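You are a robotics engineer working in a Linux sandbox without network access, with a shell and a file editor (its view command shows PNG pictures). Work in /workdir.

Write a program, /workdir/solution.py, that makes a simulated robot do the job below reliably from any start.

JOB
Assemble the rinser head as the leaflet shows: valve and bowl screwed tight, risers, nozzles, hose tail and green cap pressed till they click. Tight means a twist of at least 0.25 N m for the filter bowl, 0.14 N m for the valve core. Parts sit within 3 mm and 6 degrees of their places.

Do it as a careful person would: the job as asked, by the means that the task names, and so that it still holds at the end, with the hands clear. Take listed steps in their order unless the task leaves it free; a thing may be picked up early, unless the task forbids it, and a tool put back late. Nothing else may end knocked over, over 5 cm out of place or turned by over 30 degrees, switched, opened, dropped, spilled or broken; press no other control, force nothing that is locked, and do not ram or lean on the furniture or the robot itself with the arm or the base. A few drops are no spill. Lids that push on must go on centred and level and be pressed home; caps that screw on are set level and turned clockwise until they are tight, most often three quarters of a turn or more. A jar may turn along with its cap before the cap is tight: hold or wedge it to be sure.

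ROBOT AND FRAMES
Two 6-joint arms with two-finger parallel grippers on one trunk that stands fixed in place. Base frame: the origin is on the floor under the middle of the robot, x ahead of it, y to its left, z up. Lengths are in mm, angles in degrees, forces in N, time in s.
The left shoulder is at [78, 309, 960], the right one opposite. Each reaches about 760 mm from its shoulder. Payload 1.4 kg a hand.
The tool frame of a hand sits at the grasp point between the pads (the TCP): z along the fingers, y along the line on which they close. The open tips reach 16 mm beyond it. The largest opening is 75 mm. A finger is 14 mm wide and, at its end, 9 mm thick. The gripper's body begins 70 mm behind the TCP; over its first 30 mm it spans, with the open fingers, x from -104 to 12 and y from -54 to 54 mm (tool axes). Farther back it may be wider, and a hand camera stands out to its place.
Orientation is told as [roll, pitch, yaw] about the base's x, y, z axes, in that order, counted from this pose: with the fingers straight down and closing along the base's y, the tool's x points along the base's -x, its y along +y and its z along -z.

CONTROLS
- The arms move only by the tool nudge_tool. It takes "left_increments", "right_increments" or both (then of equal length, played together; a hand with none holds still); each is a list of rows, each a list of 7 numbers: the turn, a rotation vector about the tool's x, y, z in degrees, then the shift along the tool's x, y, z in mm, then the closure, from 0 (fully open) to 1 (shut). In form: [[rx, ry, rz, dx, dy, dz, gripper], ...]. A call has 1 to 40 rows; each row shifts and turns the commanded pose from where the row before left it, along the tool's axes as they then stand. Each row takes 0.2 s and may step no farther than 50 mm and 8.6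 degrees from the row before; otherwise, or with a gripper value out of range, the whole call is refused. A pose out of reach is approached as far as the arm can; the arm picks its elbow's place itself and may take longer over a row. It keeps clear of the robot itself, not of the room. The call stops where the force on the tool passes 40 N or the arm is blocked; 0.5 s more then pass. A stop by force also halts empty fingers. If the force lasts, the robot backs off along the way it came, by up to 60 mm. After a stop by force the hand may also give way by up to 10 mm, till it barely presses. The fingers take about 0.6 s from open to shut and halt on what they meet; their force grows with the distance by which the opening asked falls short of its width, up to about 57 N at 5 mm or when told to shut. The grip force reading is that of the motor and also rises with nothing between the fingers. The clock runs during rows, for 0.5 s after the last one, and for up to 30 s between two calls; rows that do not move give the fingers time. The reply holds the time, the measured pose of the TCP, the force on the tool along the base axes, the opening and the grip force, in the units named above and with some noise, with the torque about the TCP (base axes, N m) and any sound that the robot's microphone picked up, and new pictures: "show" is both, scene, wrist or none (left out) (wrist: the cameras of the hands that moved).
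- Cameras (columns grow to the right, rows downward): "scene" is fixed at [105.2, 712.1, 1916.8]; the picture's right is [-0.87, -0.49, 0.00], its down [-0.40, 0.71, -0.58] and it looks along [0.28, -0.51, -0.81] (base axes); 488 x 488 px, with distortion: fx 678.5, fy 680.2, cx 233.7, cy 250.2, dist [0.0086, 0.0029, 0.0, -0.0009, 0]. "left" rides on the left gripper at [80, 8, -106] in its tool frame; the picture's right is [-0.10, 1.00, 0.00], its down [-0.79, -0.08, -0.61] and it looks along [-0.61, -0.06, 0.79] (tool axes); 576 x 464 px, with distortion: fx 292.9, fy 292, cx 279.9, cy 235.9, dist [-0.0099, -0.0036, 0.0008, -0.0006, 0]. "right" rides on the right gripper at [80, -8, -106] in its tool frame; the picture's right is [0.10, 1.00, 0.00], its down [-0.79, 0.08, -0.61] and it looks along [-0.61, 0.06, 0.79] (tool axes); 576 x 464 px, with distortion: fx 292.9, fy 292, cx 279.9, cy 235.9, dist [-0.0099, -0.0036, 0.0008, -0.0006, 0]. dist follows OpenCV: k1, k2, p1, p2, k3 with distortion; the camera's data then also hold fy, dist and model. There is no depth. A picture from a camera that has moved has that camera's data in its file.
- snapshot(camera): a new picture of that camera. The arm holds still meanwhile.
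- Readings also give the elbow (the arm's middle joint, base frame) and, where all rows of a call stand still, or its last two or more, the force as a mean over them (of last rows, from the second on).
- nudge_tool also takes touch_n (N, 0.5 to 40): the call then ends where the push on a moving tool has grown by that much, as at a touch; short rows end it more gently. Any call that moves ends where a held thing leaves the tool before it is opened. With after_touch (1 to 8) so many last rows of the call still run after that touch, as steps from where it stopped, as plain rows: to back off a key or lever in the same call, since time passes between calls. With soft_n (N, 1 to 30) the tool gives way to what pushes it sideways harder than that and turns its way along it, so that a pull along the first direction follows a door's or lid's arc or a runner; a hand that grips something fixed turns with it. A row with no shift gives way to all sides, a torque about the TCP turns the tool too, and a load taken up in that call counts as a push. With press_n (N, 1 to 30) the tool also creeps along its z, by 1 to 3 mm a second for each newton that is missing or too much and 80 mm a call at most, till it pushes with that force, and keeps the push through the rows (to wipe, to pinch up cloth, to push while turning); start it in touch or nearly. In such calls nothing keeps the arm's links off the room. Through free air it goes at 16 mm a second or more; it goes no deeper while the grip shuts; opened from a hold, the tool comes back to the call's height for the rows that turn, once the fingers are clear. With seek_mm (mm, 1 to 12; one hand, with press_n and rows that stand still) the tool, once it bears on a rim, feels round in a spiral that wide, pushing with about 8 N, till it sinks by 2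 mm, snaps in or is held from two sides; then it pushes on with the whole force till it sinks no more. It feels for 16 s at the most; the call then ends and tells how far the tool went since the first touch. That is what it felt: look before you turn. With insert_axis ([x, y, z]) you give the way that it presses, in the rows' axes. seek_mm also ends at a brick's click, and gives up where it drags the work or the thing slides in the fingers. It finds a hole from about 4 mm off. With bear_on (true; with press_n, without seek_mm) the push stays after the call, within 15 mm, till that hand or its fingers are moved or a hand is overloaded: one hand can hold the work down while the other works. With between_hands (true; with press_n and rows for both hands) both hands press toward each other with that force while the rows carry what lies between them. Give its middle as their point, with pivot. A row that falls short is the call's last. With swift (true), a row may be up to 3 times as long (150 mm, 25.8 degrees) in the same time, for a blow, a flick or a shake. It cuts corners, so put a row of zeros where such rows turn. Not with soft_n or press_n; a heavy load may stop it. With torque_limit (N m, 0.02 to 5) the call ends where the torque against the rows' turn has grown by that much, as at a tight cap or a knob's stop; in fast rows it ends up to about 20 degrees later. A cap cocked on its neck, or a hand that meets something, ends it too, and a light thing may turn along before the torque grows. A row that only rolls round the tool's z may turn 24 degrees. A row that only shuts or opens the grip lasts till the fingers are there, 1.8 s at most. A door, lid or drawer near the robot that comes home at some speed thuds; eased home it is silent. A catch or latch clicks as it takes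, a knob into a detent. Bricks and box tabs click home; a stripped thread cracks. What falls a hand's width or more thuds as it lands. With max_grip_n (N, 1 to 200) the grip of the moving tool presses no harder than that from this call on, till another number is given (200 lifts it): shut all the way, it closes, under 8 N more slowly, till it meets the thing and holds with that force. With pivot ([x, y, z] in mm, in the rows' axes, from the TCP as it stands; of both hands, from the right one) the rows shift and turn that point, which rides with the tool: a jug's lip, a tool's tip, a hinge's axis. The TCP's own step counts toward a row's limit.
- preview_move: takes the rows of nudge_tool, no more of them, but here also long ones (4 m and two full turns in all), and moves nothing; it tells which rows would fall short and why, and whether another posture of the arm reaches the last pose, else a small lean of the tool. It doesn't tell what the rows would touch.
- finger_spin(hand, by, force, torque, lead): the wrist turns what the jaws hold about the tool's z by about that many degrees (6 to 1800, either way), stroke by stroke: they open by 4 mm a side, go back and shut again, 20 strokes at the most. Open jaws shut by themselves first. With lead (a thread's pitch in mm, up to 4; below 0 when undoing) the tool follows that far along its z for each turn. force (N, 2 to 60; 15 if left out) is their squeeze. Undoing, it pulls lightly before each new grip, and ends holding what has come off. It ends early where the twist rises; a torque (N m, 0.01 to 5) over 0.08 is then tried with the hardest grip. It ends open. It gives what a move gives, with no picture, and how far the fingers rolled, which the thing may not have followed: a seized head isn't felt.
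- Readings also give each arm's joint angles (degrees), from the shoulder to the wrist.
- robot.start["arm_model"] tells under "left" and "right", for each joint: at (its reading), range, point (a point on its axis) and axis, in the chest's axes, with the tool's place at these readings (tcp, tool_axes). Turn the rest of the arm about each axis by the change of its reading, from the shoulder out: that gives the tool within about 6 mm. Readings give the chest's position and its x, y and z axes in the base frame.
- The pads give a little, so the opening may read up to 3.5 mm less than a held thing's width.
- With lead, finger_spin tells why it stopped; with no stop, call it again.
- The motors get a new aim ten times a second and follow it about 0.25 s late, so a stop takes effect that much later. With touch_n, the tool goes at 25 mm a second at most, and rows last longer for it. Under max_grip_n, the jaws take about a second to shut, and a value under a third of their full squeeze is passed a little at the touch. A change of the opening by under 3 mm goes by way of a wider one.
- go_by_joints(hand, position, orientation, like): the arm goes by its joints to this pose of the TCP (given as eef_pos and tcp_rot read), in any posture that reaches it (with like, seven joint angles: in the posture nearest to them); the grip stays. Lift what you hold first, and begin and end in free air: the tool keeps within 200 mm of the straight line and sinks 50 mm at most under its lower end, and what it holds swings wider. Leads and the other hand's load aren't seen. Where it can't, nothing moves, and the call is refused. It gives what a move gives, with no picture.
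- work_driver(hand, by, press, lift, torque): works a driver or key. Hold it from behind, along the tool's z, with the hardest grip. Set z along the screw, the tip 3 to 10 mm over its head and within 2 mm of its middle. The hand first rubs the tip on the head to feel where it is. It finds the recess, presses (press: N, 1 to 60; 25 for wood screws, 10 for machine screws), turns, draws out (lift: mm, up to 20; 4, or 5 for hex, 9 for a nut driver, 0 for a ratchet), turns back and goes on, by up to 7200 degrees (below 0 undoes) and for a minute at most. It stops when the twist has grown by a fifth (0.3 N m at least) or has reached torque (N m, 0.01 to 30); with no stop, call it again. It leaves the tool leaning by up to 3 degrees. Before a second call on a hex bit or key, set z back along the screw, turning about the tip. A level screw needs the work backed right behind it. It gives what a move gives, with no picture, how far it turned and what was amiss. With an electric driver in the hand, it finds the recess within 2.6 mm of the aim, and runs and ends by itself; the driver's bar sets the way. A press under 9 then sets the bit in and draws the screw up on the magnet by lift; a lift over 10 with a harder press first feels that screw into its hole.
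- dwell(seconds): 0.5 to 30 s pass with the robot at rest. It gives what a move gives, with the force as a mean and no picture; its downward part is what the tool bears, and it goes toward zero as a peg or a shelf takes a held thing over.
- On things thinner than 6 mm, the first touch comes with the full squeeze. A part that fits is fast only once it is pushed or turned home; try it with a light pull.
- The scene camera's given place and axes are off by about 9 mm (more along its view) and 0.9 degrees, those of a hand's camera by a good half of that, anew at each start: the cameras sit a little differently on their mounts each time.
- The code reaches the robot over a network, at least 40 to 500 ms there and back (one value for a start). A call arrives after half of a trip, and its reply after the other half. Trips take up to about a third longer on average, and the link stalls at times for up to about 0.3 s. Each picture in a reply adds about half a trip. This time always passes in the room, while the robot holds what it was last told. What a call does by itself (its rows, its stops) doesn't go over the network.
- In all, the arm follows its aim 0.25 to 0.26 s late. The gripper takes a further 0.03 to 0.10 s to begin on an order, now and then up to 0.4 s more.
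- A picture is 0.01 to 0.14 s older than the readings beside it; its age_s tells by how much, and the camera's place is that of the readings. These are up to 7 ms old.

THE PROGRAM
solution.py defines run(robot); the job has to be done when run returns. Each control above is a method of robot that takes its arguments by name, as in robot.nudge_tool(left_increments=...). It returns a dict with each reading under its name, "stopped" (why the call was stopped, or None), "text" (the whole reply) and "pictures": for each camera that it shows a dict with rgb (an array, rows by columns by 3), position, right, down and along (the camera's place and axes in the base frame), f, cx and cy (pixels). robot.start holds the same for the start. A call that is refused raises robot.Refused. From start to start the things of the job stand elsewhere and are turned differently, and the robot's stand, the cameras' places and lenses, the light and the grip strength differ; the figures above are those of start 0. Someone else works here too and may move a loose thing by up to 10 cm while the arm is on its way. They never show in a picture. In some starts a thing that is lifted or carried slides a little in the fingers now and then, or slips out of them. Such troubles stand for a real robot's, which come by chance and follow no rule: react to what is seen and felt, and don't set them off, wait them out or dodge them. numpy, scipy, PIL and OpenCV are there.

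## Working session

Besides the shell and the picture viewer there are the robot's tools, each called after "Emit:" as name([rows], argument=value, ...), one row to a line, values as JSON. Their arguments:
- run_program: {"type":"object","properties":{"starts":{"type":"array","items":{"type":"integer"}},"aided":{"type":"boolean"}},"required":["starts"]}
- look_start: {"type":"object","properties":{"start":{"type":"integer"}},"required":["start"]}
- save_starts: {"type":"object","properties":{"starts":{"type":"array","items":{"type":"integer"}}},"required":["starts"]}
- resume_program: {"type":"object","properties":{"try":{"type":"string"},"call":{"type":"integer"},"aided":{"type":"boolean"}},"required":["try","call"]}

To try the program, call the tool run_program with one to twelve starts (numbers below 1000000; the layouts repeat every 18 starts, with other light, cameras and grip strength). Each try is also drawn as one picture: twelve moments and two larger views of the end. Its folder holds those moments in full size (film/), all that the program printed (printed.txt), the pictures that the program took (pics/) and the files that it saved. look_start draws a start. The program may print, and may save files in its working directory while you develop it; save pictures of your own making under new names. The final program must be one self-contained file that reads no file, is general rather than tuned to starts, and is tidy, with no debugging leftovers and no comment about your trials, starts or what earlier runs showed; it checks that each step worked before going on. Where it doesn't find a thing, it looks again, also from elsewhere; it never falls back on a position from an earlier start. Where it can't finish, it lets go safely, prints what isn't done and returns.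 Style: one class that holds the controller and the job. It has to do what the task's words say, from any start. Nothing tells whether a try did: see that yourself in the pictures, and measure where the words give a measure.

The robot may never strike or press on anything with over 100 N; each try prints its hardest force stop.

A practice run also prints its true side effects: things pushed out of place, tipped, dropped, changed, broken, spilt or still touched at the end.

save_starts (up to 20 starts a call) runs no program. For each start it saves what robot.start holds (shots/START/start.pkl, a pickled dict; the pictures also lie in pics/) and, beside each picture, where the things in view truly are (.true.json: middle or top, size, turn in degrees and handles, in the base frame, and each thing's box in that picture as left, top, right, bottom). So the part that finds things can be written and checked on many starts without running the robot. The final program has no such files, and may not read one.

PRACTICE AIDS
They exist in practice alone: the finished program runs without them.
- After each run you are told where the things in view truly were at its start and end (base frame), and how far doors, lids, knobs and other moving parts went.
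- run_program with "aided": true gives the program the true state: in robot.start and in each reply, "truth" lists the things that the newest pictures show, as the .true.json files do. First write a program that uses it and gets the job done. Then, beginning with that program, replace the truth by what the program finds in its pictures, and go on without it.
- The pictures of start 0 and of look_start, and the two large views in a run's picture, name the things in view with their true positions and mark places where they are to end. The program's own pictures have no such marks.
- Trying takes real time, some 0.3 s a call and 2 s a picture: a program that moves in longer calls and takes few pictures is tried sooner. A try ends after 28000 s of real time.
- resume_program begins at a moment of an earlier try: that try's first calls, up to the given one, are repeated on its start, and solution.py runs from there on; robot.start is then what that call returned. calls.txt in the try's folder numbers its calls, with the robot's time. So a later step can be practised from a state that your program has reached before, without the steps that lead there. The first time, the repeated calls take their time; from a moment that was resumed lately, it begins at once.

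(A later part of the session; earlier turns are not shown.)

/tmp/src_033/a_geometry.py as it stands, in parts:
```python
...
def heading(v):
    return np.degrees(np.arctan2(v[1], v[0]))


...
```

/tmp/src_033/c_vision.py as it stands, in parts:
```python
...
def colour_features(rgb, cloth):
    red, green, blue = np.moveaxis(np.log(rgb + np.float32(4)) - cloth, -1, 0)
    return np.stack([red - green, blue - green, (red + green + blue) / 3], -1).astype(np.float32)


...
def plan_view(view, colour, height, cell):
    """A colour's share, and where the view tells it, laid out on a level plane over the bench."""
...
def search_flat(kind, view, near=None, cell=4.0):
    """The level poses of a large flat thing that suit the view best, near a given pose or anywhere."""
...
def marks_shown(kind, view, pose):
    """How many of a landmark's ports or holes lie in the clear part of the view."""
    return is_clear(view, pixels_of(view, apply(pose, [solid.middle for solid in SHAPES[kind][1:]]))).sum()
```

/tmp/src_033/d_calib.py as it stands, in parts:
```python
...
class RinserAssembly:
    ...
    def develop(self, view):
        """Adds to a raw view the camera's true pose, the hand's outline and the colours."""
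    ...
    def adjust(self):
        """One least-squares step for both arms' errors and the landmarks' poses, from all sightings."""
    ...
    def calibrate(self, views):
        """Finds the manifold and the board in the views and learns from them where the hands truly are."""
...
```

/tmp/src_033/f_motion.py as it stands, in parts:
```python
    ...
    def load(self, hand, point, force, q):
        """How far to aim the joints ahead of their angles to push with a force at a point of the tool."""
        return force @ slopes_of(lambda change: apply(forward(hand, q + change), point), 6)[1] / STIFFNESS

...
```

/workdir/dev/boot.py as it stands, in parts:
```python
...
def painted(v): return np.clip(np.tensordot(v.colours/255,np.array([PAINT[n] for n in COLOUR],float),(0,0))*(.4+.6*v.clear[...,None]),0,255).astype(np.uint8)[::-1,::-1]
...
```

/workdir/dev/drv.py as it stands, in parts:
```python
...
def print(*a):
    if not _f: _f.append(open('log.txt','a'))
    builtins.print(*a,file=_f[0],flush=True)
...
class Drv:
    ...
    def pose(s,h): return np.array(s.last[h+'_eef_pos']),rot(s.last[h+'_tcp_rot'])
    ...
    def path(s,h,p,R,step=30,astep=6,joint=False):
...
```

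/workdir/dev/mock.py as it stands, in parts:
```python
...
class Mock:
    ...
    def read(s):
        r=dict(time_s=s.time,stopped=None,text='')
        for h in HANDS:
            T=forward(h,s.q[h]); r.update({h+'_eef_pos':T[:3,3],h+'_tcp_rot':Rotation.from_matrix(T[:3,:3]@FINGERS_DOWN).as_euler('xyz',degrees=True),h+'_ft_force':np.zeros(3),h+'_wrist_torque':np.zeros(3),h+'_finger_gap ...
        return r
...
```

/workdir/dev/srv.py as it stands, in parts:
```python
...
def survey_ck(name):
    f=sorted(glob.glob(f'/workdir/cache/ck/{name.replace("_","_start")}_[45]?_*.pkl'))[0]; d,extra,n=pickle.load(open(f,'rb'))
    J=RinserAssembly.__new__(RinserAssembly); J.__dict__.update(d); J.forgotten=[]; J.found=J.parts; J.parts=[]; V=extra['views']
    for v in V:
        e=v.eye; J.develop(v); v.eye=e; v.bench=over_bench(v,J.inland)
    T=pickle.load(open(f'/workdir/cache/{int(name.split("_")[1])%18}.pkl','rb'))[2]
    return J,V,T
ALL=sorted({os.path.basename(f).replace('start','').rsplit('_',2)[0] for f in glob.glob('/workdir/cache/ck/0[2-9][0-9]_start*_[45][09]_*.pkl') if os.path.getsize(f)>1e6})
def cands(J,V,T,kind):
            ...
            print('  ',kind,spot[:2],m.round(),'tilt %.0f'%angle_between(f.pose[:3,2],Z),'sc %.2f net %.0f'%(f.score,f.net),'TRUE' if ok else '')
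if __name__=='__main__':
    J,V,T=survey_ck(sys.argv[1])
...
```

View /workdir/v/a.png

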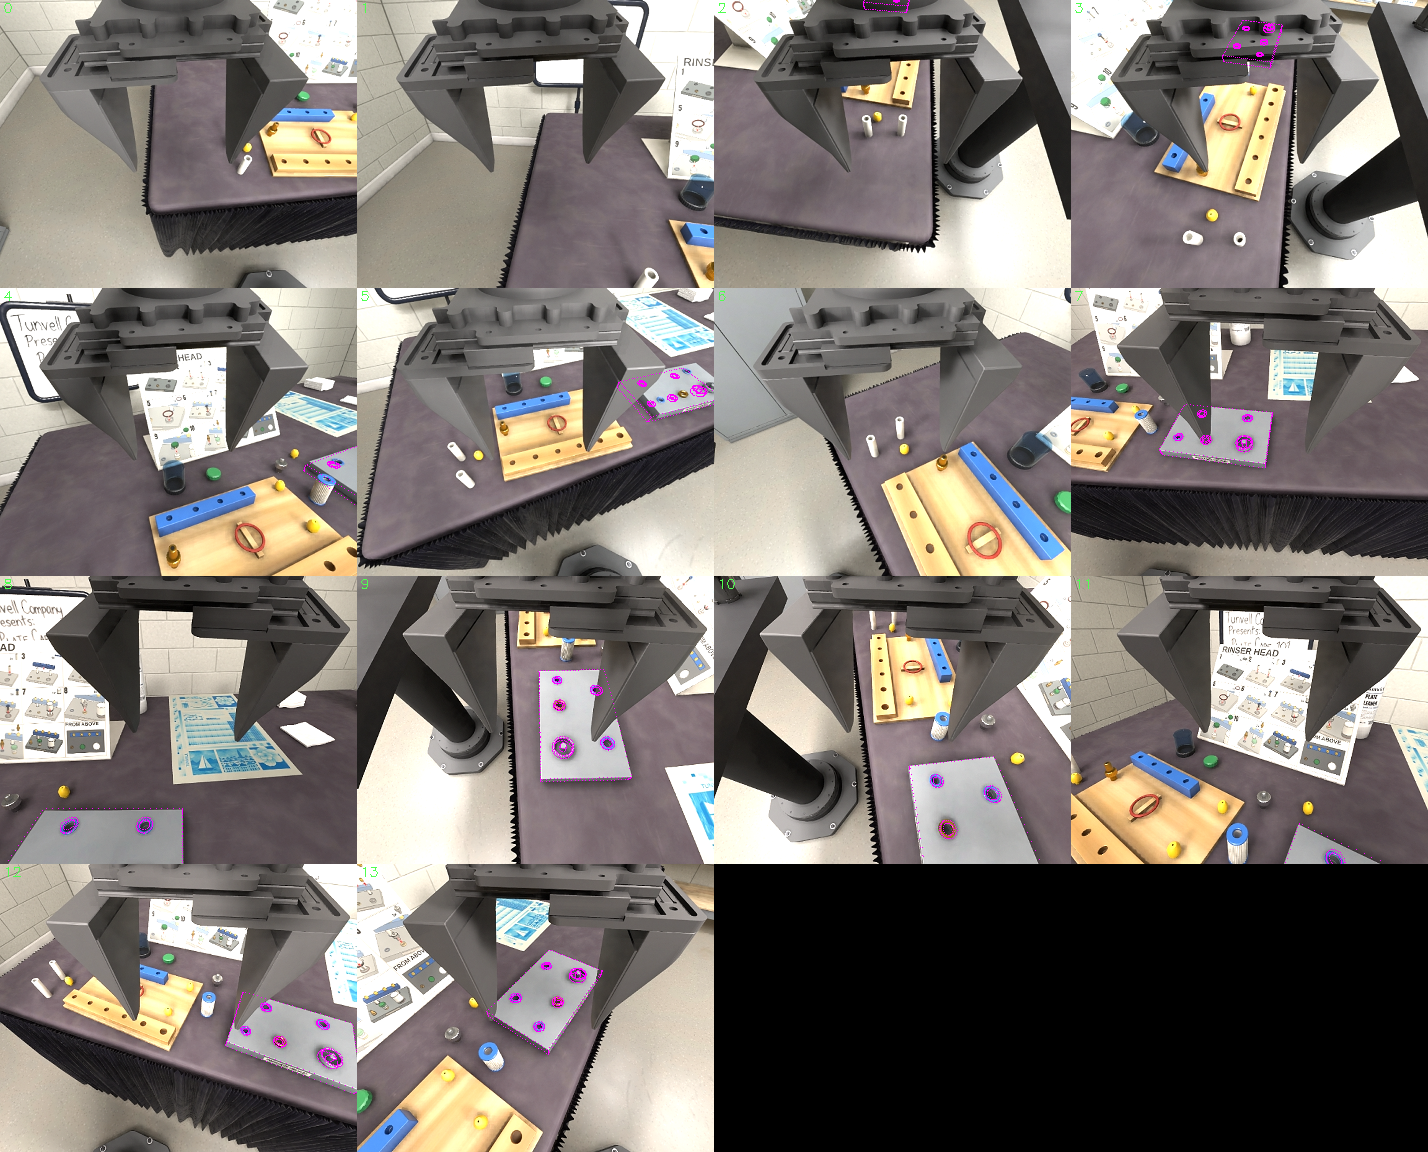

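```bash
cd /workdir; cat src/a_palette.py | cut -c1-160; sed -n 1,215p src/c_vision.py
```

```text
# Colours as bell curves over (log red/green, log blue/green, log brightness), each relative to the table cloth:
# name, weight, middle, and the upper triangle of the matrix that scales the curve to unit width.
PALETTE = [
    ("cloth", 0.22, (-0.027, -0.153, 0.152), (17.0, 12.1, 1.5, 5.5, 0.7, 1.3)),
    ("cloth", 7.78, (0.002, 0.000, 0.001), (63.9, -16.9, 1.2, 57.1, 0.7, 8.1)),
    ("wood", 0.33, (0.140, -0.468, -0.031), (43.1, 15.3, 1.3, 10.3, -1.9, 2.8)),
    ("wood", 3.67, (0.089, -0.414, 0.629), (41.6, 20.0, 1.8, 19.9, -3.2, 7.1)),
    ("grey", 0.21, (-0.113, -0.049, -0.163), (42.7, 16.3, -0.5, 29.4, 0.0, 4.2)),
    ("grey", 1.79, (-0.129, -0.038, 0.551), (75.4, -1.9, 0.4, 77.9, -0.2, 8.9)),
    ("blue", 0.82, (-0.583, 0.396, 0.307), (19.0, 34.7, 3.0, 23.5, 2.6, 6.4)),
    ("blue", 0.18, (-0.379, 0.285, -0.016), (15.5, 17.4, 0.8, 8.9, 1.6, 2.4)),
    ("brass", 0.35, (0.262, -1.404, -0.506), (17.7, 3.2, -1.9, 3.2, -2.3, 3.4)),
    ("brass", 0.65, (0.155, -0.874, -0.224), (23.7, 4.7, 1.9, 3.8, -1.5, 2.1)),
    ("steel", 0.59, (-0.085, -0.102, 0.377), (57.2, 18.3, -0.2, 40.0, -1.4, 3.8)),
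    ("steel", 0.41, (0.035, -0.228, 0.035), (46.2, 17.5, 2.6, 8.2, 2.5, 2.8)),
    ("black", 1.00, (-0.023, -0.106, -0.689), (23.3, 13.3, 0.2, 9.1, 1.6, 2.7)),
    ("white", 0.11, (-0.026, -0.164, 0.208), (34.4, 17.4, 1.2, 8.1, -0.4, 3.7)),
    ("white", 0.89, (-0.062, -0.128, 0.750), (59.3, 29.1, 1.0, 35.2, -2.3, 4.5)),
    ("yellow", 1.00, (0.075, -1.235, 0.336), (23.4, 1.7, 3.6, 3.7, -2.1, 3.3)),
    ("red", 1.00, (0.659, -0.282, 0.119), (10.7, -13.2, 5.9, 14.8, -2.0, 5.8)),
    ("glass", 0.35, (-0.140, -0.095, -0.201), (17.5, 5.0, 1.4, 10.4, 0.0, 4.1)),
    ("glass", 0.65, (-0.211, 0.073, -0.575), (29.0, 17.3, 1.5, 15.2, -4.1, 4.5)),
    ("green", 1.00, (-0.803, -0.534, 0.122), (9.4, -14.8, 2.0, 18.3, -2.4, 4.5)),
    ("brown", 0.50, (0.252, -0.699, -0.499), (32.5, 7.5, 2.2, 5.5, -2.1, 2.0)),
    ("navy", 0.50, (-0.816, 0.552, -0.504), (10.6, 28.2, 1.6, 17.4, 3.6, 2.9)),
]
COLOUR = {name: index for index, name in enumerate(dict.fromkeys(row[0] for row in PALETTE))}

# ---------------------------------------------------------------- pictures

def project(view, points):
    """Pixels of points given in the camera's frame."""
    depth = np.maximum(points[..., 2], 1.0)
    x, y = points[..., 0] / depth, points[..., 1] / depth
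    k1, k2, p1, p2, k3 = view.dist
    r2 = np.minimum(x * x + y * y, 3.0)
    scale = 1 + r2 * (k1 + r2 * (k2 + r2 * k3))
    u = x * scale + 2 * p1 * x * y + p2 * (r2 + 2 * x * x)
    v = y * scale + 2 * p2 * x * y + p1 * (r2 + 2 * y * y)
    return np.stack([u, v], -1) * view.focal + view.centre


def pixels_of(view, points):
    return project(view, apply(inv(view.eye), points))


def sample(image, pixels, how=cv2.INTER_LINEAR):
    """The image's values at an array of pixels; zero outside it."""
    flat = np.clip(pixels.reshape(-1, 2), -9, 9999).astype(np.float32)
    grid = np.resize(flat, (len(flat) // 1024 + 1, min(len(flat) + 1, 1024), 2))
    values = cv2.remap(image, grid, None, how).reshape(-1, *image.shape[2:])
    return values[:len(flat)].reshape(pixels.shape[:-1] + image.shape[2:]).astype(np.float32)


def is_clear(view, pixels):
    return sample(view.clear, pixels, cv2.INTER_NEAREST) > 0


def share_of(view, colour, pixels):
    return sample(view.colours[colour], pixels) / 255


def clear_of_gripper(view, mount, margin=7):
    """1 where the picture shows the room, 0 where it shows the hand."""
    mask = np.zeros(view.rgb.shape[:2], np.uint8)
    mask[3:-3, 3:-3] = 1
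    for side in (1, -1):
        corners = (np.vstack([FINGER_OUTER, FINGER_INNER[::-1]]) + Y * view.gap / 2) * [1, side, 1]
        polygon = np.round(project(view, apply(inv(mount), corners))).astype(np.int32)
        cv2.fillPoly(mask, [polygon], 0)
        cv2.polylines(mask, [polygon], True, 0, 2 * margin)
    mask[int(project(view, apply(inv(mount), FINGER_OUTER[2]))[1]):] = 0
    return mask


def inland_at(inland, points):
    """How far points lie inside the table's edge, from the map of that."""
    return sample(inland, (points[..., :2] - BENCH[0] + 40) / 4)


def over_bench(view, inland, far=FAR_SIDE):
    """1 where the picture shows the bench or something with the bench behind it."""
    rows, columns = np.mgrid[:view.rgb.shape[0], :view.rgb.shape[1]].astype(np.float32)
    rays = np.dstack([(columns - view.centre[0]) / view.focal[0], (rows - view.centre[1]) / view.focal[1],
                      np.ones_like(rows)]) @ view.eye[:3, :3].T
    hits = view.eye[:2, 3] + rays[..., :2] * (view.eye[2, 3] - TABLE) / np.maximum(-rays[..., 2:], 1e-3)
    inside = ((hits > BENCH[0]) & (hits < (far, BENCH[1, 1]))).all(-1)
    return view.clear * (inside if inland is None else inside & (inland_at(inland, hits) > 0)).astype(np.uint8)


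def cloth_colour(view):
    """Log colour of the table cloth, which tells the picture's exposure and cast; None if too little shows."""
    xs, ys = np.arange(BENCH[0, 0], FAR_SIDE, 6.0), np.arange(*BENCH[:, 1], 6.0)
    pixels = pixels_of(view, np.stack(np.meshgrid(xs, ys, TABLE), -1).reshape(-1, 3))
    logs = np.log(sample(view.rgb, pixels[is_clear(view, pixels)]) + 4)
    if len(logs) < 60:
        return None
    logs = logs[logs[:, 1] < logs[:, [0, 2]].mean(1)]
    if len(logs) < 30:
        return None
    centre = np.median(logs[logs.sum(1) <= np.median(logs.sum(1))], 0)
    for _ in range(4):
        weight = np.exp(-((logs - centre) ** 2).sum(1) / 0.2)
        centre = weight @ logs / weight.sum()
    return centre


def colour_features(rgb, cloth):
    red, green, blue = np.moveaxis(np.log(rgb + np.float32(4)) - cloth, -1, 0)
    return np.stack([red - green, blue - green, (red + green + blue) / 3], -1).astype(np.float32)


LOOKS_LIKE = {("white", "steel"): 0.35, ("steel", "white"): 0.3, ("glass", "black"): 0.7, ("black", "glass"): 0.45,
              ("blue", "navy"): 0.8, ("brass", "brown"): 0.4, ("yellow", "brass"): 0.4}


def colour_shares(rgb, cloth):
    """For each named colour, a picture of how likely each pixel shows it, from 0 to 255."""
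    features = colour_features(rgb, cloth)
    likelihood = np.zeros((len(COLOUR),) + rgb.shape[:2], np.float32)
    for name, weight, mean, (a, b, c, d, e, f) in PALETTE:
        whiten = np.float32([[a, b, c], [0, d, e], [0, 0, f]])
        apart = cv2.transform(features, np.c_[whiten, -whiten @ mean].astype(np.float32))
        likelihood[COLOUR[name]] += weight * a * d * f / (1 + cv2.transform(apart * apart, np.ones((1, 3))) / 9) ** 6
    shares = likelihood / (likelihood.sum(0) + 1e-3)
    for (name, other), part in LOOKS_LIKE.items():
        shares[COLOUR[name]] += part * likelihood[COLOUR[other]] / (likelihood.sum(0) + 1e-3)
    shares[COLOUR["white"], rgb.min(-1) > 225] = 1
    return (255 * np.minimum(shares, 1)).astype(np.uint8)


def normals_of(view, pose, points, tangents):
    """Pixels of edge points on a body at that pose in the camera's frame, and the edges' normals there."""
    pixels = project(view, apply(pose, points))
    along = unit(project(view, apply(pose, points + 0.05 * tangents)) - pixels)
    return pixels, along[:, ::-1] * [-1, 1]


def strongest(response, offsets, reach):
    """Offset and height of the best peak in each row, with a liking for near ones."""
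    index = np.clip((response / (1 + (offsets / reach) ** 2 / 2)).argmax(1), 1, len(offsets) - 2)
    before, peak, after = (response[np.arange(len(index)), index + k] for k in (-1, 0, 1))
    fraction = np.clip(0.5 * (before - after) / np.minimum(before - 2 * peak + after, -1e-6), -1, 1)
    offset = offsets[index] + fraction * (offsets[1] - offsets[0])
    return offset, peak * (np.abs(offset) < reach)


def contrast_edges(view, pixels, normals, reach):
    """How far along each normal the picture's sharpest step lies, and a weight from 0 to 1."""
    offsets = np.arange(-reach - 1.5, reach + 1.6, 0.5)
    lines = pixels[:, None] + offsets[:, None] * normals[:, None]
    aside = 0.8 * normals[:, None, ::-1] * [-1, 1]
    colours = sum(sample(view.rgb, lines + k * aside, cv2.INTER_CUBIC) for k in (-1, 0, 1)) / 3
    offset, step = strongest(norm(colours[:, 2:] - colours[:, :-2], axis=-1), offsets[1:-1], reach)
    return offset, np.clip((step - 4) / (0.1 * colours.mean((1, 2)) + 6), 0, 1)


def colour_edges(view, pixels, outward, colours, reach):
    """How far along each normal the expected colour ends, and a weight from 0 to 1."""
    offsets = np.arange(-reach - 4, reach + 4.1)
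    share = np.zeros((len(pixels), len(offsets)))
    for colour in np.unique(colours):
        mine = colours == colour
        share[mine] = share_of(view, colour, pixels[mine, None] + offsets[:, None] * outward[mine, None])
    total = np.cumsum(share, 1)
    step = (total[:, 2:-4] - total[:, :-6] + share[:, :-6] - total[:, 6:] + total[:, 3:-3]) / 3
    offset, step = strongest(step, offsets[3:-3], reach)
    return offset, np.clip(2 * step - 0.4, 0, 1)


def fit_shape(shape, views, pose_of, doubt, reaches, screens=()):
    """Fits a shape to the edges in the views.

    pose_of(x) is its pose for the parameters x, whose doubt is a covariance or a list of spreads. Each reach,
    in pixels, is one round of looking for edges. Screens are other things that may hide it. Where there are
    several views, each may slip a little. The result holds the pose, the parameters with their information
    matrix, and how many edge points were looked for and how many matched.
    """
    count = len(doubt)
    prior = np.eye(count + 2 * len(views)) * (0.5 if len(views) > 1 else 1e4)
    prior[:count, :count] = inv(doubt if np.ndim(doubt) == 2 else np.diag(np.square(doubt)))
    x, information, matched, sought = np.zeros(len(prior)), prior, 0, 0
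    for reach in reaches:
        pose, moves = slopes_of(lambda change: pose_of(x[:count] + change).ravel(), count)
        pose, rows = pose.reshape(4, 4), []
        for index, view in enumerate(views):
            to_camera, slip = inv(view.eye), slice(count + 2 * index, count + 2 * index + 2)
            points, tangents, inward, colours = outline(shape, apply(inv(pose), view.eye[:3, 3]))
            pixels, normals = normals_of(view, to_camera @ pose, points, tangents)
            keep = is_clear(view, pixels) & ~screened(screens, apply(pose, points), view)
            if keep.sum() < 4:
                continue
            points, inward, colours, pixels, normals = (a[keep] for a in (points, inward, colours, pixels, normals))
            inside = project(view, apply(to_camera @ pose, points + 0.05 * inward)) - pixels
            normals = normals * np.where((inside * normals).sum(1) > 0, -1, 1)[:, None]
            if reach > 3:
                offset, weight = colour_edges(view, pixels + x[slip], normals, colours, reach)
            else:
                offset, weight = contrast_edges(view, pixels + x[slip], normals, reach)
            slopes = np.zeros((len(points), len(x)))
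            for k in range(count):
                moved = project(view, apply(to_camera @ (pose + 0.01 * moves[:, k].reshape(4, 4)), points))
                slopes[:, k] = ((moved - pixels) * normals).sum(1) / 0.01
            slopes[:, slip] = normals
            rows.append((slopes, offset, weight))
        if not rows:
            break
        slopes, offsets, weights = map(np.concatenate, zip(*rows))
        change = np.zeros(len(x))
        for scale in (reach, reach / 2, reach / 3, reach / 4, reach / 4):
            trust = weights / (1 + ((slopes @ change - offsets) / scale) ** 2) / max(reach / 2, 0.8) ** 2
            information = slopes.T @ (slopes * trust[:, None]) + prior
            change = np.linalg.solve(information, slopes.T @ (trust * offsets) - prior @ x)
        x = x + change
        matched, sought = (weights * (np.abs(slopes @ change - offsets) < 0.8)).sum(), len(offsets)
    return Record(pose=pose_of(x[:count]), x=x[:count], doubt=inv(information)[:count, :count],
                  matched=matched, sought=sought, quality=matched / max(sought, 10))


def screened(things, points, view):
    """Which of the points one of the things hides from the view."""
    hidden, eye = np.zeros(len(points), bool), view.eye[:3, 3]
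    rays = unit(eye - points)
    for thing in things:
        offset = middle_of(thing) - points
        along = np.maximum((offset * rays).sum(1), 0)
        near = ~hidden & (norm(offset - along[:, None] * rays, axis=1) < SIZE[thing.kind])
        if near.any():
            local = inv(thing.pose)
            steps = np.maximum(along[near, None] + np.arange(-SIZE[thing.kind], SIZE[thing.kind], 4), 2)
            probes = apply(local, points[near, None] + rays[near, None] * steps[..., None])
            hidden[near] = distance_to(SHAPES[thing.kind], probes).min(1) < 0.5
    return hidden


def colour_match(kind, poses, views, screens=()):
    """How well the views' colours suit a part at each of the poses, which differ in their place only.

    Returns the net area that matches, in square mm a view, and the area that shows.
    """
    skin, net, area = SKIN[kind], np.zeros(len(poses)), 0.0
    pose = poses[len(poses) // 2]
    for view in views:
```

```bash
cd /workdir; sed -n 215,390p src/c_vision.py; sed -n 18,75p src/b_shapes.py
```

```text
    for view in views:
        eye = apply(inv(pose), view.eye[:3, 3])
        facing = (skin.normals * unit(eye - skin.points)).sum(1)
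        shown = np.flatnonzero(facing > 0)
        shown = shown[~hidden_by(SHAPES[kind], skin.points[shown], eye, (2, 6, 12, 22))]
        shown = shown[~screened(screens, apply(pose, skin.points[shown]), view)]
        pixels = pixels_of(view, skin.points[shown] @ pose[:3, :3].T + poses[:, None, :3, 3])
        share = np.zeros(pixels.shape[:2])
        for colour in np.unique(skin.colours[shown]):
            mine = skin.colours[shown] == colour
            share[:, mine] = share_of(view, colour, pixels[:, mine])
        weight = sample(view.bench, pixels, cv2.INTER_NEAREST) * facing[shown]
        net += ((np.minimum(1.4 * share, 1) - 0.45) * weight).sum(1) / 0.55 / len(views)
        area += weight[len(poses) // 2].sum() / len(views)
    return net, area


def edge_field(rgb):
    """At each pixel, the edge's normal at twice its angle, with a length from 0 to 1 by the edge's strength."""
    smooth = cv2.GaussianBlur(np.sqrt(rgb, dtype=np.float32), (0, 0), 0.8)
    across, down = cv2.Sobel(smooth, cv2.CV_32F, 1, 0), cv2.Sobel(smooth, cv2.CV_32F, 0, 1)
    field = np.dstack([(across ** 2 - down ** 2).sum(-1), (2 * across * down).sum(-1)])
    return cv2.GaussianBlur(field / (norm(field, axis=-1, keepdims=True) + 12), (0, 0), 0.7).astype(np.float16)


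def edge_match(kind, poses, views, screens=()):
    """How well the views' edges suit a part at each of the poses, which differ in their place only; 1 at best."""
    pose, total, count = poses[len(poses) // 2], np.zeros(len(poses)), 20
    for view in views:
        points, tangents = outline(SHAPES[kind], apply(inv(pose), view.eye[:3, 3]))[:2]
        shown = ~screened(screens, apply(pose, points), view)
        across, down = normals_of(view, inv(view.eye) @ pose, points[shown], tangents[shown])[1].T
        pixels = pixels_of(view, points[shown] @ pose[:3, :3].T + poses[:, None, :3, 3])
        field, clear = sample(view.edges.astype(np.float32), pixels), is_clear(view, pixels)
        total += ((field[..., 0] * (across ** 2 - down ** 2) + field[..., 1] * 2 * across * down) * clear).sum(1)
        count += clear.sum(1)
    return total / count


def match_map(kind, rows, views, screens=()):
    """How well edges and colours suit a part at each pose in some rows of poses, each row turned in one way."""
    def match(poses):
        net, area = colour_match(kind, poses, views, screens)
        return edge_match(kind, poses, views, screens) + (0.12 if kind in SHINY else 0.5) * net / (area + 15)

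    return np.array([match(poses) for poses in rows])


def rated(kind, fit, views, screens=()):
    """Adds to a part's fit a score from its edges and colours, which is 2 at best."""
    net, area = colour_match(kind, fit.pose[None], views, screens)
    colour = net[0] / (area + 15) - 2 * colour_spill(kind, fit.pose, views)
    fit.net, fit.score = net[0], fit.quality + (max(colour, fit.quality - 0.7) if kind in SHINY else colour)
    return fit


def whole(view):
    """The view with all of its clear part counted as bench."""
    return Record(**{**vars(view), "bench": view.clear})


def silhouette(kind, pose, view, corner, size, zoom=4):
    """How much of each pixel in a window of the view a part covers."""
    mask = np.zeros((size * zoom,) * 2, np.uint8)
    for solid in (s for s in SHAPES[kind] if s.half[2] > 0):
        pixels = (pixels_of(view, apply(pose, hull_of(solid))) - corner + 0.5) * zoom - 0.5
        hull = cv2.convexHull(np.round(np.clip(pixels, -2e3, 4e3) * 8).astype(np.int32))
        cv2.fillConvexPoly(mask, hull, 255, shift=3)
    return cv2.resize(mask, (size, size), interpolation=cv2.INTER_AREA) / 255


def colour_spill(kind, pose, views):
    """How much of a narrow band round a part's outline shows the part's colour, from 0 to 1."""
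    spilt, band = 0.0, 1.0
    for view in views:
        middle = apply(pose, Z * HEIGHT[kind] / 2)
        scale = view.focal[0] / max(apply(inv(view.eye), middle)[2], 60)
        half = int(1.4 * scale * (SIZE[kind] + 6))
        corner = np.round(pixels_of(view, middle)) - half
        outside = silhouette(kind, pose, view, corner, 2 * half) < 0.2
        near = outside & (cv2.distanceTransform(outside.astype(np.uint8), cv2.DIST_L2, 3) < 1 + 3 * scale)
        pixels = corner + np.argwhere(near)[:, ::-1]
        weight = sample(view.bench, pixels, cv2.INTER_NEAREST)
        spilt, band = spilt + weight @ share_of(view, COLOUR[KEY_COLOUR[kind]], pixels), band + weight.sum()
    return spilt / band


def jet_shown(pose, views):
    """Whether a nozzle's dark hole shows where it should: up to 0.7 if it does, down to -0.3 if not."""
    total = 0.0
    for view in views:
        top = pose @ shift(z=HEIGHT["nozzle"])
        hole = pixels_of(view, apply(top, np.vstack([ring(8) * radius for radius in (0, 0.7, 1.4)])))
        if angle_between(view.eye[:3, 3] - top[:3, 3], top[:3, 2]) < 65 and is_clear(view, hole).all():
            face = np.median(sample(view.rgb, pixels_of(view, apply(top, 3.2 * ring(12))))[:, :2].sum(1))
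            darkness = 1 - sample(view.rgb, hole)[:, :2].sum(1).min() / max(face, 1)
            total += np.clip(darkness * norm(view.eye[:3, 3] - top[:3, 3]) / 65, 0, 1) - 0.3
    return total / len(views)


def fit_mount(views, mount):
    """Where the camera truly sits on the hand, from the edges of the fingers; with its information matrix."""
    gradients = []
    for view in views:
        smooth = cv2.GaussianBlur(np.sqrt(view.rgb, dtype=np.float32).mean(-1), (0, 0), 1.2)
        gradients.append(np.dstack([cv2.Sobel(smooth, cv2.CV_32F, 1, 0), cv2.Sobel(smooth, cv2.CV_32F, 0, 1)]))
    first = views[0]
    points, tangents = finger_edges(np.mean([view.gap for view in views]))
    normals = normals_of(first, inv(mount), points, tangents)[1]
    best = np.zeros(3)
    for step, count in ((1.5, 8), (0.5, 3)):
        tries = best + step * np.array(list(itertools.product(range(-count, count + 1), repeat=3)))
        pixels = project(first, apply(inv(mount), points) - tries[:, None])
        score = sum(np.minimum(np.abs((sample(g, pixels) * normals).sum(-1)), 1.5).sum(1) for g in gradients)
        best = tries[score.argmax()]
    x, spread = np.r_[best, 0, 0, 0], np.array([4, 4, 4, 0.3, 0.3, 0.3])
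    for reach in (3, 2, 2, 1.5):
        pixels = project(first, apply(inv(mount @ twist(x)), points))
        offsets, weights = np.stack([contrast_edges(view, pixels, normals, reach) for view in views], 1)
        edges = pixels + offsets[..., None] * normals
        weights = np.sqrt(weights * (pixels[:, 1] < 330) / len(views))

        def misses(values):
            miss = ((project(first, apply(inv(mount @ twist(values)), points)) - edges) * normals).sum(-1)
            return np.r_[(weights * miss / np.hypot(0.5, miss * 2 / reach)).ravel(), values / spread]

        fit = least_squares(misses, x)
        x = fit.x
    return x, fit.jac.T @ fit.jac


def plan_view(view, colour, height, cell):
    """A colour's share, and where the view tells it, laid out on a level plane over the bench."""
    xs, ys = (np.arange(low - 40, high + 40, cell) for low, high in BENCH.T)
    grid = np.stack(np.meshgrid(xs, ys, height), -1)[:, :, 0]
    pixels = pixels_of(view, grid)
    clear = is_clear(view, pixels)
    return grid, share_of(view, COLOUR[colour], pixels) * clear, clear


def search_flat(kind, view, near=None, cell=4.0):
    """The level poses of a large flat thing that suit the view best, near a given pose or anywhere."""
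    shape = SHAPES[kind]
    top = shape[0].middle[2] + shape[0].half[2]
    planes = {}
    for colour in {solid.colour for solid in shape}:
        grid, share, clear = plan_view(view, colour, TABLE + top, cell)
        planes[colour] = (share - 0.5 * clear if colour == shape[0].colour else share).astype(np.float32)
    half = int(norm(shape[0].half[:2]) / cell) + 3
    span = np.arange(-half, half + 1) * cell
    patch = np.stack(np.meshgrid(span, span, 0.0), -1)[:, :, 0]
    yaws = np.arange(0, 360, 4) if near is None else heading(near[:, 0]) + np.arange(-9, 10, 3)
    allowed = True if near is None else norm(grid[..., :2] - near[:2, 3], axis=-1) < 50
    best, found = 0.2 if near is not None else 0.4, []
    for yaw in yaws:
        local, score = apply(turn(-Z * yaw), patch), 0
        for colour, plane in planes.items():
            if colour == shape[0].colour:
                kernel = (np.abs(local[..., :2]) < shape[0].half[:2]).all(-1)
            else:
                kernel = sum(3 * np.exp(-norm(local[..., :2] - s.middle[:2], axis=-1) ** 2 / 500)
                             for s in shape if s.colour == colour)
            score = score + cv2.filter2D(plane, -1, kernel.astype(np.float32), borderType=cv2.BORDER_CONSTANT)
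        score = score * allowed / (2 * shape[0].half[0] * shape[0].half[1] / cell ** 2)
        if score.max() > best:
            best, found = score.max(), [planar(*grid.reshape(-1, 3)[score.argmax(), :2], TABLE, yaw)]
    return found if near is not None else found + [pose @ turn(Z * 180) for pose in found]


def marks_shown(kind, view, pose):
    """How many of a landmark's ports or holes lie in the clear part of the view."""
    return is_clear(view, pixels_of(view, apply(pose, [solid.middle for solid in SHAPES[kind][1:]]))).sum()


    return Record(colour=colour, half=half, middle=np.r_[at, (low + high) / 2], radii=radii, bore=bore, round=False)


def hoop(colour, radius, cord):
    """A level ring of round cord."""
    return Record(**{**vars(drum(colour, 0, 2 * cord, radius + cord, radius - cord)), "round": True})


DECK = 24.6  # height of the manifold's top face
RACK_TOP = TABLE + 25.6
RISER_PORTS = ((-60.0, 46.0), (60.0, 46.0))
HOSE_PORT, VALVE_BOSS, NECK = (-90.0, -35.0), (-22.0, -35.0), (68.0, -35.0)
BAR_HOLES = (-75.0, -25.0, 25.0, 75.0)

SHAPES = {
    "manifold": [block("grey", (239.3, 149.5, 20.6), (0, 0, DECK - 20.6)),
                 *(drum("blue", DECK, DECK + 1.8, 12.4, 8.2, port) for port in RISER_PORTS),
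                 drum("blue", DECK, DECK + 1.8, 10.35, 6.1, HOSE_PORT),
                 drum("brass", DECK, DECK + 6.3, 11.25, 7.4, VALVE_BOSS),
                 drum("grey", DECK, DECK + 11, 18.35, 15.7, NECK), drum("grey", DECK, DECK + 14.4, 5.45, 0, NECK)],
    "board": [block("wood", (299.5, 209.6, 9), (0, 0, 0)), block("wood", (290, 39.8, 16.6), (0, -78, 9)),
              block("wood", (9.5, 56, 7.5), (0, 0, 9)),
              *(drum("brown", 25.6, 25.6, r, 0, (50 * k - 125, -78)) for k, r in enumerate([5.7] * 4 + [6.6, 7.6]))],
    "bar": [block("blue", (195.4, 25.4, 25.4), (0, 0, 0.3)),
            *(drum("navy", 26, 26, 5.35, 0, (x, 0)) for x in BAR_HOLES)],
    "riser": [drum("white", 0, 60, 8, 4.7)],
    "nozzle": [drum("yellow", 0, 8.2, 4.85), drum("yellow", 8.2, 18, 9.1), drum("yellow", 18, 25, (9.1, 5)),
               drum("black", 25, 25, 1.05)],
    "seal": [hoop("red", 21.7, 2.1)],
    "cartridge": [drum("blue", 0, 2.2, 14.8, 6.05), drum("white", 2.2, 57.8, 14.6), drum("blue", 57.8, 60, 14.8, 6.05)],
    "bowl": [drum("black", 0, 12, 24.9, 20), drum("glass", 12, 61.3, 23.7), drum("glass", 61.3, 64, (23.7, 21.2))],
    "core": [drum("steel", 0, 15, 6.85), drum("steel", 15, 28.9, 12.1), drum("steel", 28.9, 38.6, 4),
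             drum("steel", 38.6, 40, (4, 3))],
    "cap": [drum("green", 0, 10, 8.6), drum("green", 10, 18, 17.3), drum("green", 18, 21, (17.3, 15))],
    "tail": [drum("brass", 0, 14, 5.9), drum("brass", 14, 26.6, 9.9), drum("brass", 26.6, 46, 5.7, 2.9)],
}
LANDMARKS = ("manifold", "board")
PARTS = {"bar": 1, "seal": 1, "cap": 1, "nozzle": 4, "cartridge": 1, "riser": 2, "bowl": 1, "tail": 1, "core": 1}
KEY_COLOUR = {"bar": "blue", "seal": "red", "cap": "green", "nozzle": "yellow", "cartridge": "white", "riser": "white",
              "bowl": "glass", "tail": "brass", "core": "steel"}
TILTS = {"bar": (0,), "seal": (0, 90), "cap": (0, 49, 180), "nozzle": (0, 90, 122, 180), "cartridge": (0, 90),
         "riser": (0, 90), "bowl": (0, 90, 180), "tail": (0, 90), "core": (0, 71, 90, 126)}  # how each can rest
PROPPED = {**dict.fromkeys(PARTS, (20, 45, 70, 110, 135, 160)), "bar": (-8, 8), "seal": (12, 25, 40, 60),
           "riser": (25, 55, 75), "cartridge": (25, 55, 75)}  # and how it may lean on something
BOTH_WAYS_UP = ("riser", "cartridge", "seal")
SHINY = ("core", "tail", "bowl")  # these take on the colours round them, so their edges count for more
LEAST_SCORE = {"core": 0.45, "bowl": 0.55, "tail": 0.7}  # these show their colour less plainly than the others
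HEIGHT = {kind: max(s.middle[2] + s.half[2] for s in shape) for kind, shape in SHAPES.items()}
RADIUS = {kind: max(s.half[1] for s in shape) for kind, shape in SHAPES.items()}
SIZE = {kind: norm([max(s.half[0] for s in shape), RADIUS[kind] * (shape[0].radii is None), HEIGHT[kind] / 2]) + 1
        for kind, shape in SHAPES.items()}


def middle_of(thing):
    return apply(thing.pose, Z * HEIGHT[thing.kind] / 2)


def distance_to(shape, points):
```

```bash
cd /workdir; export OMP_NUM_THREADS=1 OPENBLAS_NUM_THREADS=1; cat > /tmp/t.py <<'EOF'
exec(open('/workdir/dev/srv.py').read().split("if __name__")[0])
rows=[]
for f in sorted(glob.glob('/workdir/cache/ck/0[2-9][0-9]_start*_[45][09]_*.pkl')):
    if os.path.getsize(f)>1e6:
        d=pickle.load(open(f,'rb'))[0]; rows.append((round(float(d['cloth']['left'].mean()),2),round(float(d['cloth']['right'].mean()),2),os.path.basename(f).rsplit('_',2)[0].replace('start',''),len(d['parts'])))
print(sorted({r[2].split('_')[1]:r for r in rows}.values()))
J,V,T=survey_ck('033_34')
ims=[np.vstack([cv2.resize(v.rgb[::-1,::-1],None,fx=.8,fy=.8),cv2.resize(painted(v),None,fx=.8,fy=.8)]) for v in (V[3],V[6],V[11])]
cv2.imwrite('v/a.png',np.hstack(ims)[...,::-1])
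v=V[6]; im=v.rgb[::-1,::-1]
for x,y in((390,340),(420,400),(360,380),(330,370),(450,440),(480,330)): print(im[y,x],colour_features(im[y:y+1,x:x+1],J.cloth['left'])[0,0])
EOF
python3 /tmp/t.py
```

```text
[(4.31, 4.39, '029_7', 13), (4.37, 4.54, '029_12', 13), (4.39, 4.43, '033_37', 13), (4.39, 4.44, '032_25', 13), (4.39, 4.45, '032_20', 13), (4.42, 4.59, '029_10', 13), (4.45, 4.39, '032_24', 13), (4.45, 4.55, '033_32', 13), (4.46, 4.49, '029_6', 13), (4.46, 4.64, '029_2', 13), (4.47, 4.38, '029_11', 13), (4.47, 4.69, '032_29', 13), (4.49, 4.6, '032_21', 13), (4.49, 4.71, '027_0', 13), (4.5, 4.54, '033_45', 13), (4.5, 4.57, '029_17', 13), (4.5, 4.59, '027_8', 13), (4.5, 4.71, '032_27', 13), (4.51, 4.52, '029_9', 13), (4.51, 4.55, '029_1', 13), (4.51, 4.57, '033_41', 13), (4.52, 4.42, '033_44', 13), (4.52, 4.63, '027_16', 13), (4.53, 4.55, '027_4', 13), (4.53, 4.58, '029_14', 13), (4.54, 4.57, '029_15', 13), (4.54, 4.58, '032_19', 13), (4.54, 4.59, '033_31', 13), (4.56, 4.48, '033_34', 6), (4.56, 4.56, '033_43', 13), (4.57, 4.52, '032_28', 13), (4.57, 4.6, '029_5', 13), (4.58, 4.44, '033_46', 13), (4.58, 4.49, '033_33', 13), (4.6, 4.56, '032_26', 12), (4.6, 4.7, '033_35', 13), (4.66, 4.55, '027_13', 13), (4.67, 4.72, '032_18', 13), (4.72, 4.66, '033_30', 13), (4.74, 4.65, '032_23', 13), (4.76, 4.46, '027_3', 13), (4.76, 4.52, '032_22', 13)]
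[255 224 167] [ 0.02 -0.34  0.82]
[167 138  97] [ 0.08 -0.39  0.35]
[189 155 112] [ 0.09 -0.37  0.47]
[249 199 127] [ 0.11 -0.49  0.68]
[249 211 151] [ 0.06 -0.38  0.76]
[ 80 140 224] [-0.65  0.41  0.39]
```

View /workdir/v/a.png

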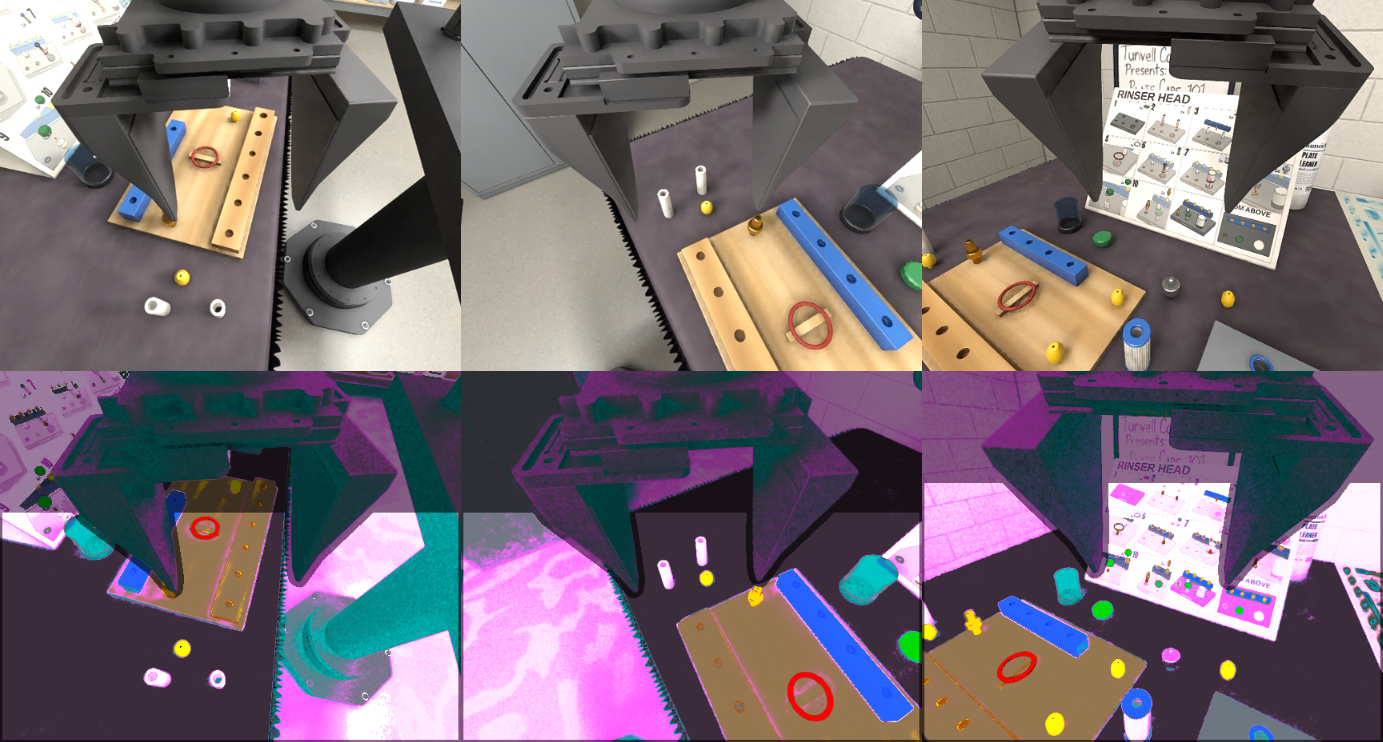

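```bash
cd /workdir; export OMP_NUM_THREADS=1 OPENBLAS_NUM_THREADS=1; cat > dev/recal.py <<'EOF'
exec(open('/workdir/dev/srv.py').read().split("if __name__")[0])
def fresh(name):
    J,V,T=survey_ck(name); J.old=dict(J.landmarks),dict(J.error)
    J.error={h:np.zeros(15) for h in HANDS}; J.landmarks={}; J.sightings=[]; J.inland=None; J.fix=dict.fromkeys(HANDS,np.eye(4))
    for h in HANDS: J.error[h][9:]=J.mount_seen[h][0]
    J.adjust()
    for i,v in enumerate(V): J.develop(v); v.i=i
    return J,V,T
EOF
cat > /tmp/t.py <<'EOF'
exec(open('/workdir/dev/recal.py').read())
J,V,T=fresh('033_34')
o=J.sight
def sight(shape,view,guess,doubt,reaches,screens=()):
    f=o(shape,view,guess,doubt,reaches,screens); print('   ',guess[:3,3].round(),round(heading(guess[:,0])),'->',f.pose[:3,3].round(),'m %.0f q %.2f'%(f.matched,f.quality)); return f
J.sight=sight
a=J.add_sighting
def add(kind,view):
    print(kind,view.i,[(p[:2,3].round(),round(heading(p[:,0])),int(marks_shown(kind,view,p))) for p in search_flat(kind,view)] if kind=='board' else ''); a(kind,view)
J.add_sighting=add
J.calibrate(V)
EOF
python3 /tmp/t.py | cut -c1-220 | grep -v "^manifold" | head -70
```

```text
    [ 520. -328.  740.] -92 -> [ 518. -324.  743.] m 414 q 0.74
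    [ 520. -328.  740.] 88 -> [ 519. -331.  741.] m 155 q 0.27
    [ 518. -324.  743.] -93 -> [ 518. -324.  743.] m 440 q 0.78
    [ 516. -328.  740.] -93 -> [ 516. -324.  738.] m 373 q 0.71
    [ 516. -324.  738.] -93 -> [ 516. -324.  738.] m 407 q 0.77
    [ 518. -320.  740.] -94 -> [ 517. -322.  739.] m 323 q 0.72
    [ 517. -322.  739.] -93 -> [ 517. -322.  739.] m 346 q 0.77
board 11 [(array([468.,  40.]), 92, 8), (array([468.,  40.]), -88, 1)]
    [468.  64. 740.] 88 -> [467.  58. 735.] m 57 q 0.18
    [467.  58. 735.] 87 -> [467.  59. 735.] m 68 q 0.21
board 5 []
board 0 []
board 4 [(array([480.,  48.]), 88, 8), (array([480.,  48.]), -92, 1)]
    [480.  48. 740.] 88 -> [474.  60. 743.] m 85 q 0.30
    [474.  60. 743.] 85 -> [474.  60. 742.] m 88 q 0.31
    [ 517. -320.  740.] -94 -> [ 515. -317.  738.] m 341 q 0.70
    [ 515. -317.  738.] -94 -> [ 515. -317.  738.] m 376 q 0.77
board 6 []
board 3 []
board 7 []
board 10 []
board 12 []
board 13 []
board 1 []
board 8 []
board 9 []
board 2 []
```

```bash
cd /workdir; export OMP_NUM_THREADS=1 OPENBLAS_NUM_THREADS=1; cat > /tmp/t.py <<'EOF'
exec(open('/workdir/dev/recal.py').read())
names=list({n.split('_')[1]:n for n in ALL}.values())[int(sys.argv[1])::int(sys.argv[2])]
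if '033_34' not in names: names.append('033_34')
_old=search_flat; src=open('/workdir/src/c_vision.py').read(); i=src.index('def search_flat'); j=src.index('def marks_shown')
exec(src[i:j].replace("(share - 0.5 * clear if colour == shape[0].colour else share)","(share - 0.5 * clear + (colour=='wood')*0.5*sum(plan_view(view,c,TABLE+top,cell)[1] for c in ('blue','red','yellow','green','brass','glass')) if colour == shape[0].colour else share)").replace('search_flat','alt').replace('else 0.4','else 0.25'))
for n in names:
    J,V,T=survey_ck(n); out=[]
    for kind in LANDMARKS:
        t=[t for t in T if t['kind']==kind][0]
        for f in (_old,alt):
            s=''
            for v in V:
                g=f(kind,v); g=[p for p in g if marks_shown(kind,v,p)>=4]
                if g: s+=(v.hand[0].upper() if any(norm(p[:2,3]-t['centre'][:2])<16 and abs((heading(p[:,0])-t['yaw']+180)%360-180)<7 for p in g) else 'x')
            out.append(s.ljust(8))
    print(n,*out,flush=True)
EOF
time python3 /tmp/t.py 0 4
```

```text
027_0 LRxRRR   LRxRRR   LLLL     LLxLLxR 
027_4 LRRRRR   LRxRRRR  xLLR     LLLLRxR 
029_5 LxRRR    LxRRR    LLLLR    LLLLxR  
029_12 LRRRRR   LRRRRR   LLLLR    LLLLxR  
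029_2 LLRRxRR  LLRRxRR  LLLLLxR  LLLLLxR 
Still running in the background as job /tmp/bash_jobs.1000/794b15bd8ef7 (pid 7648).
```

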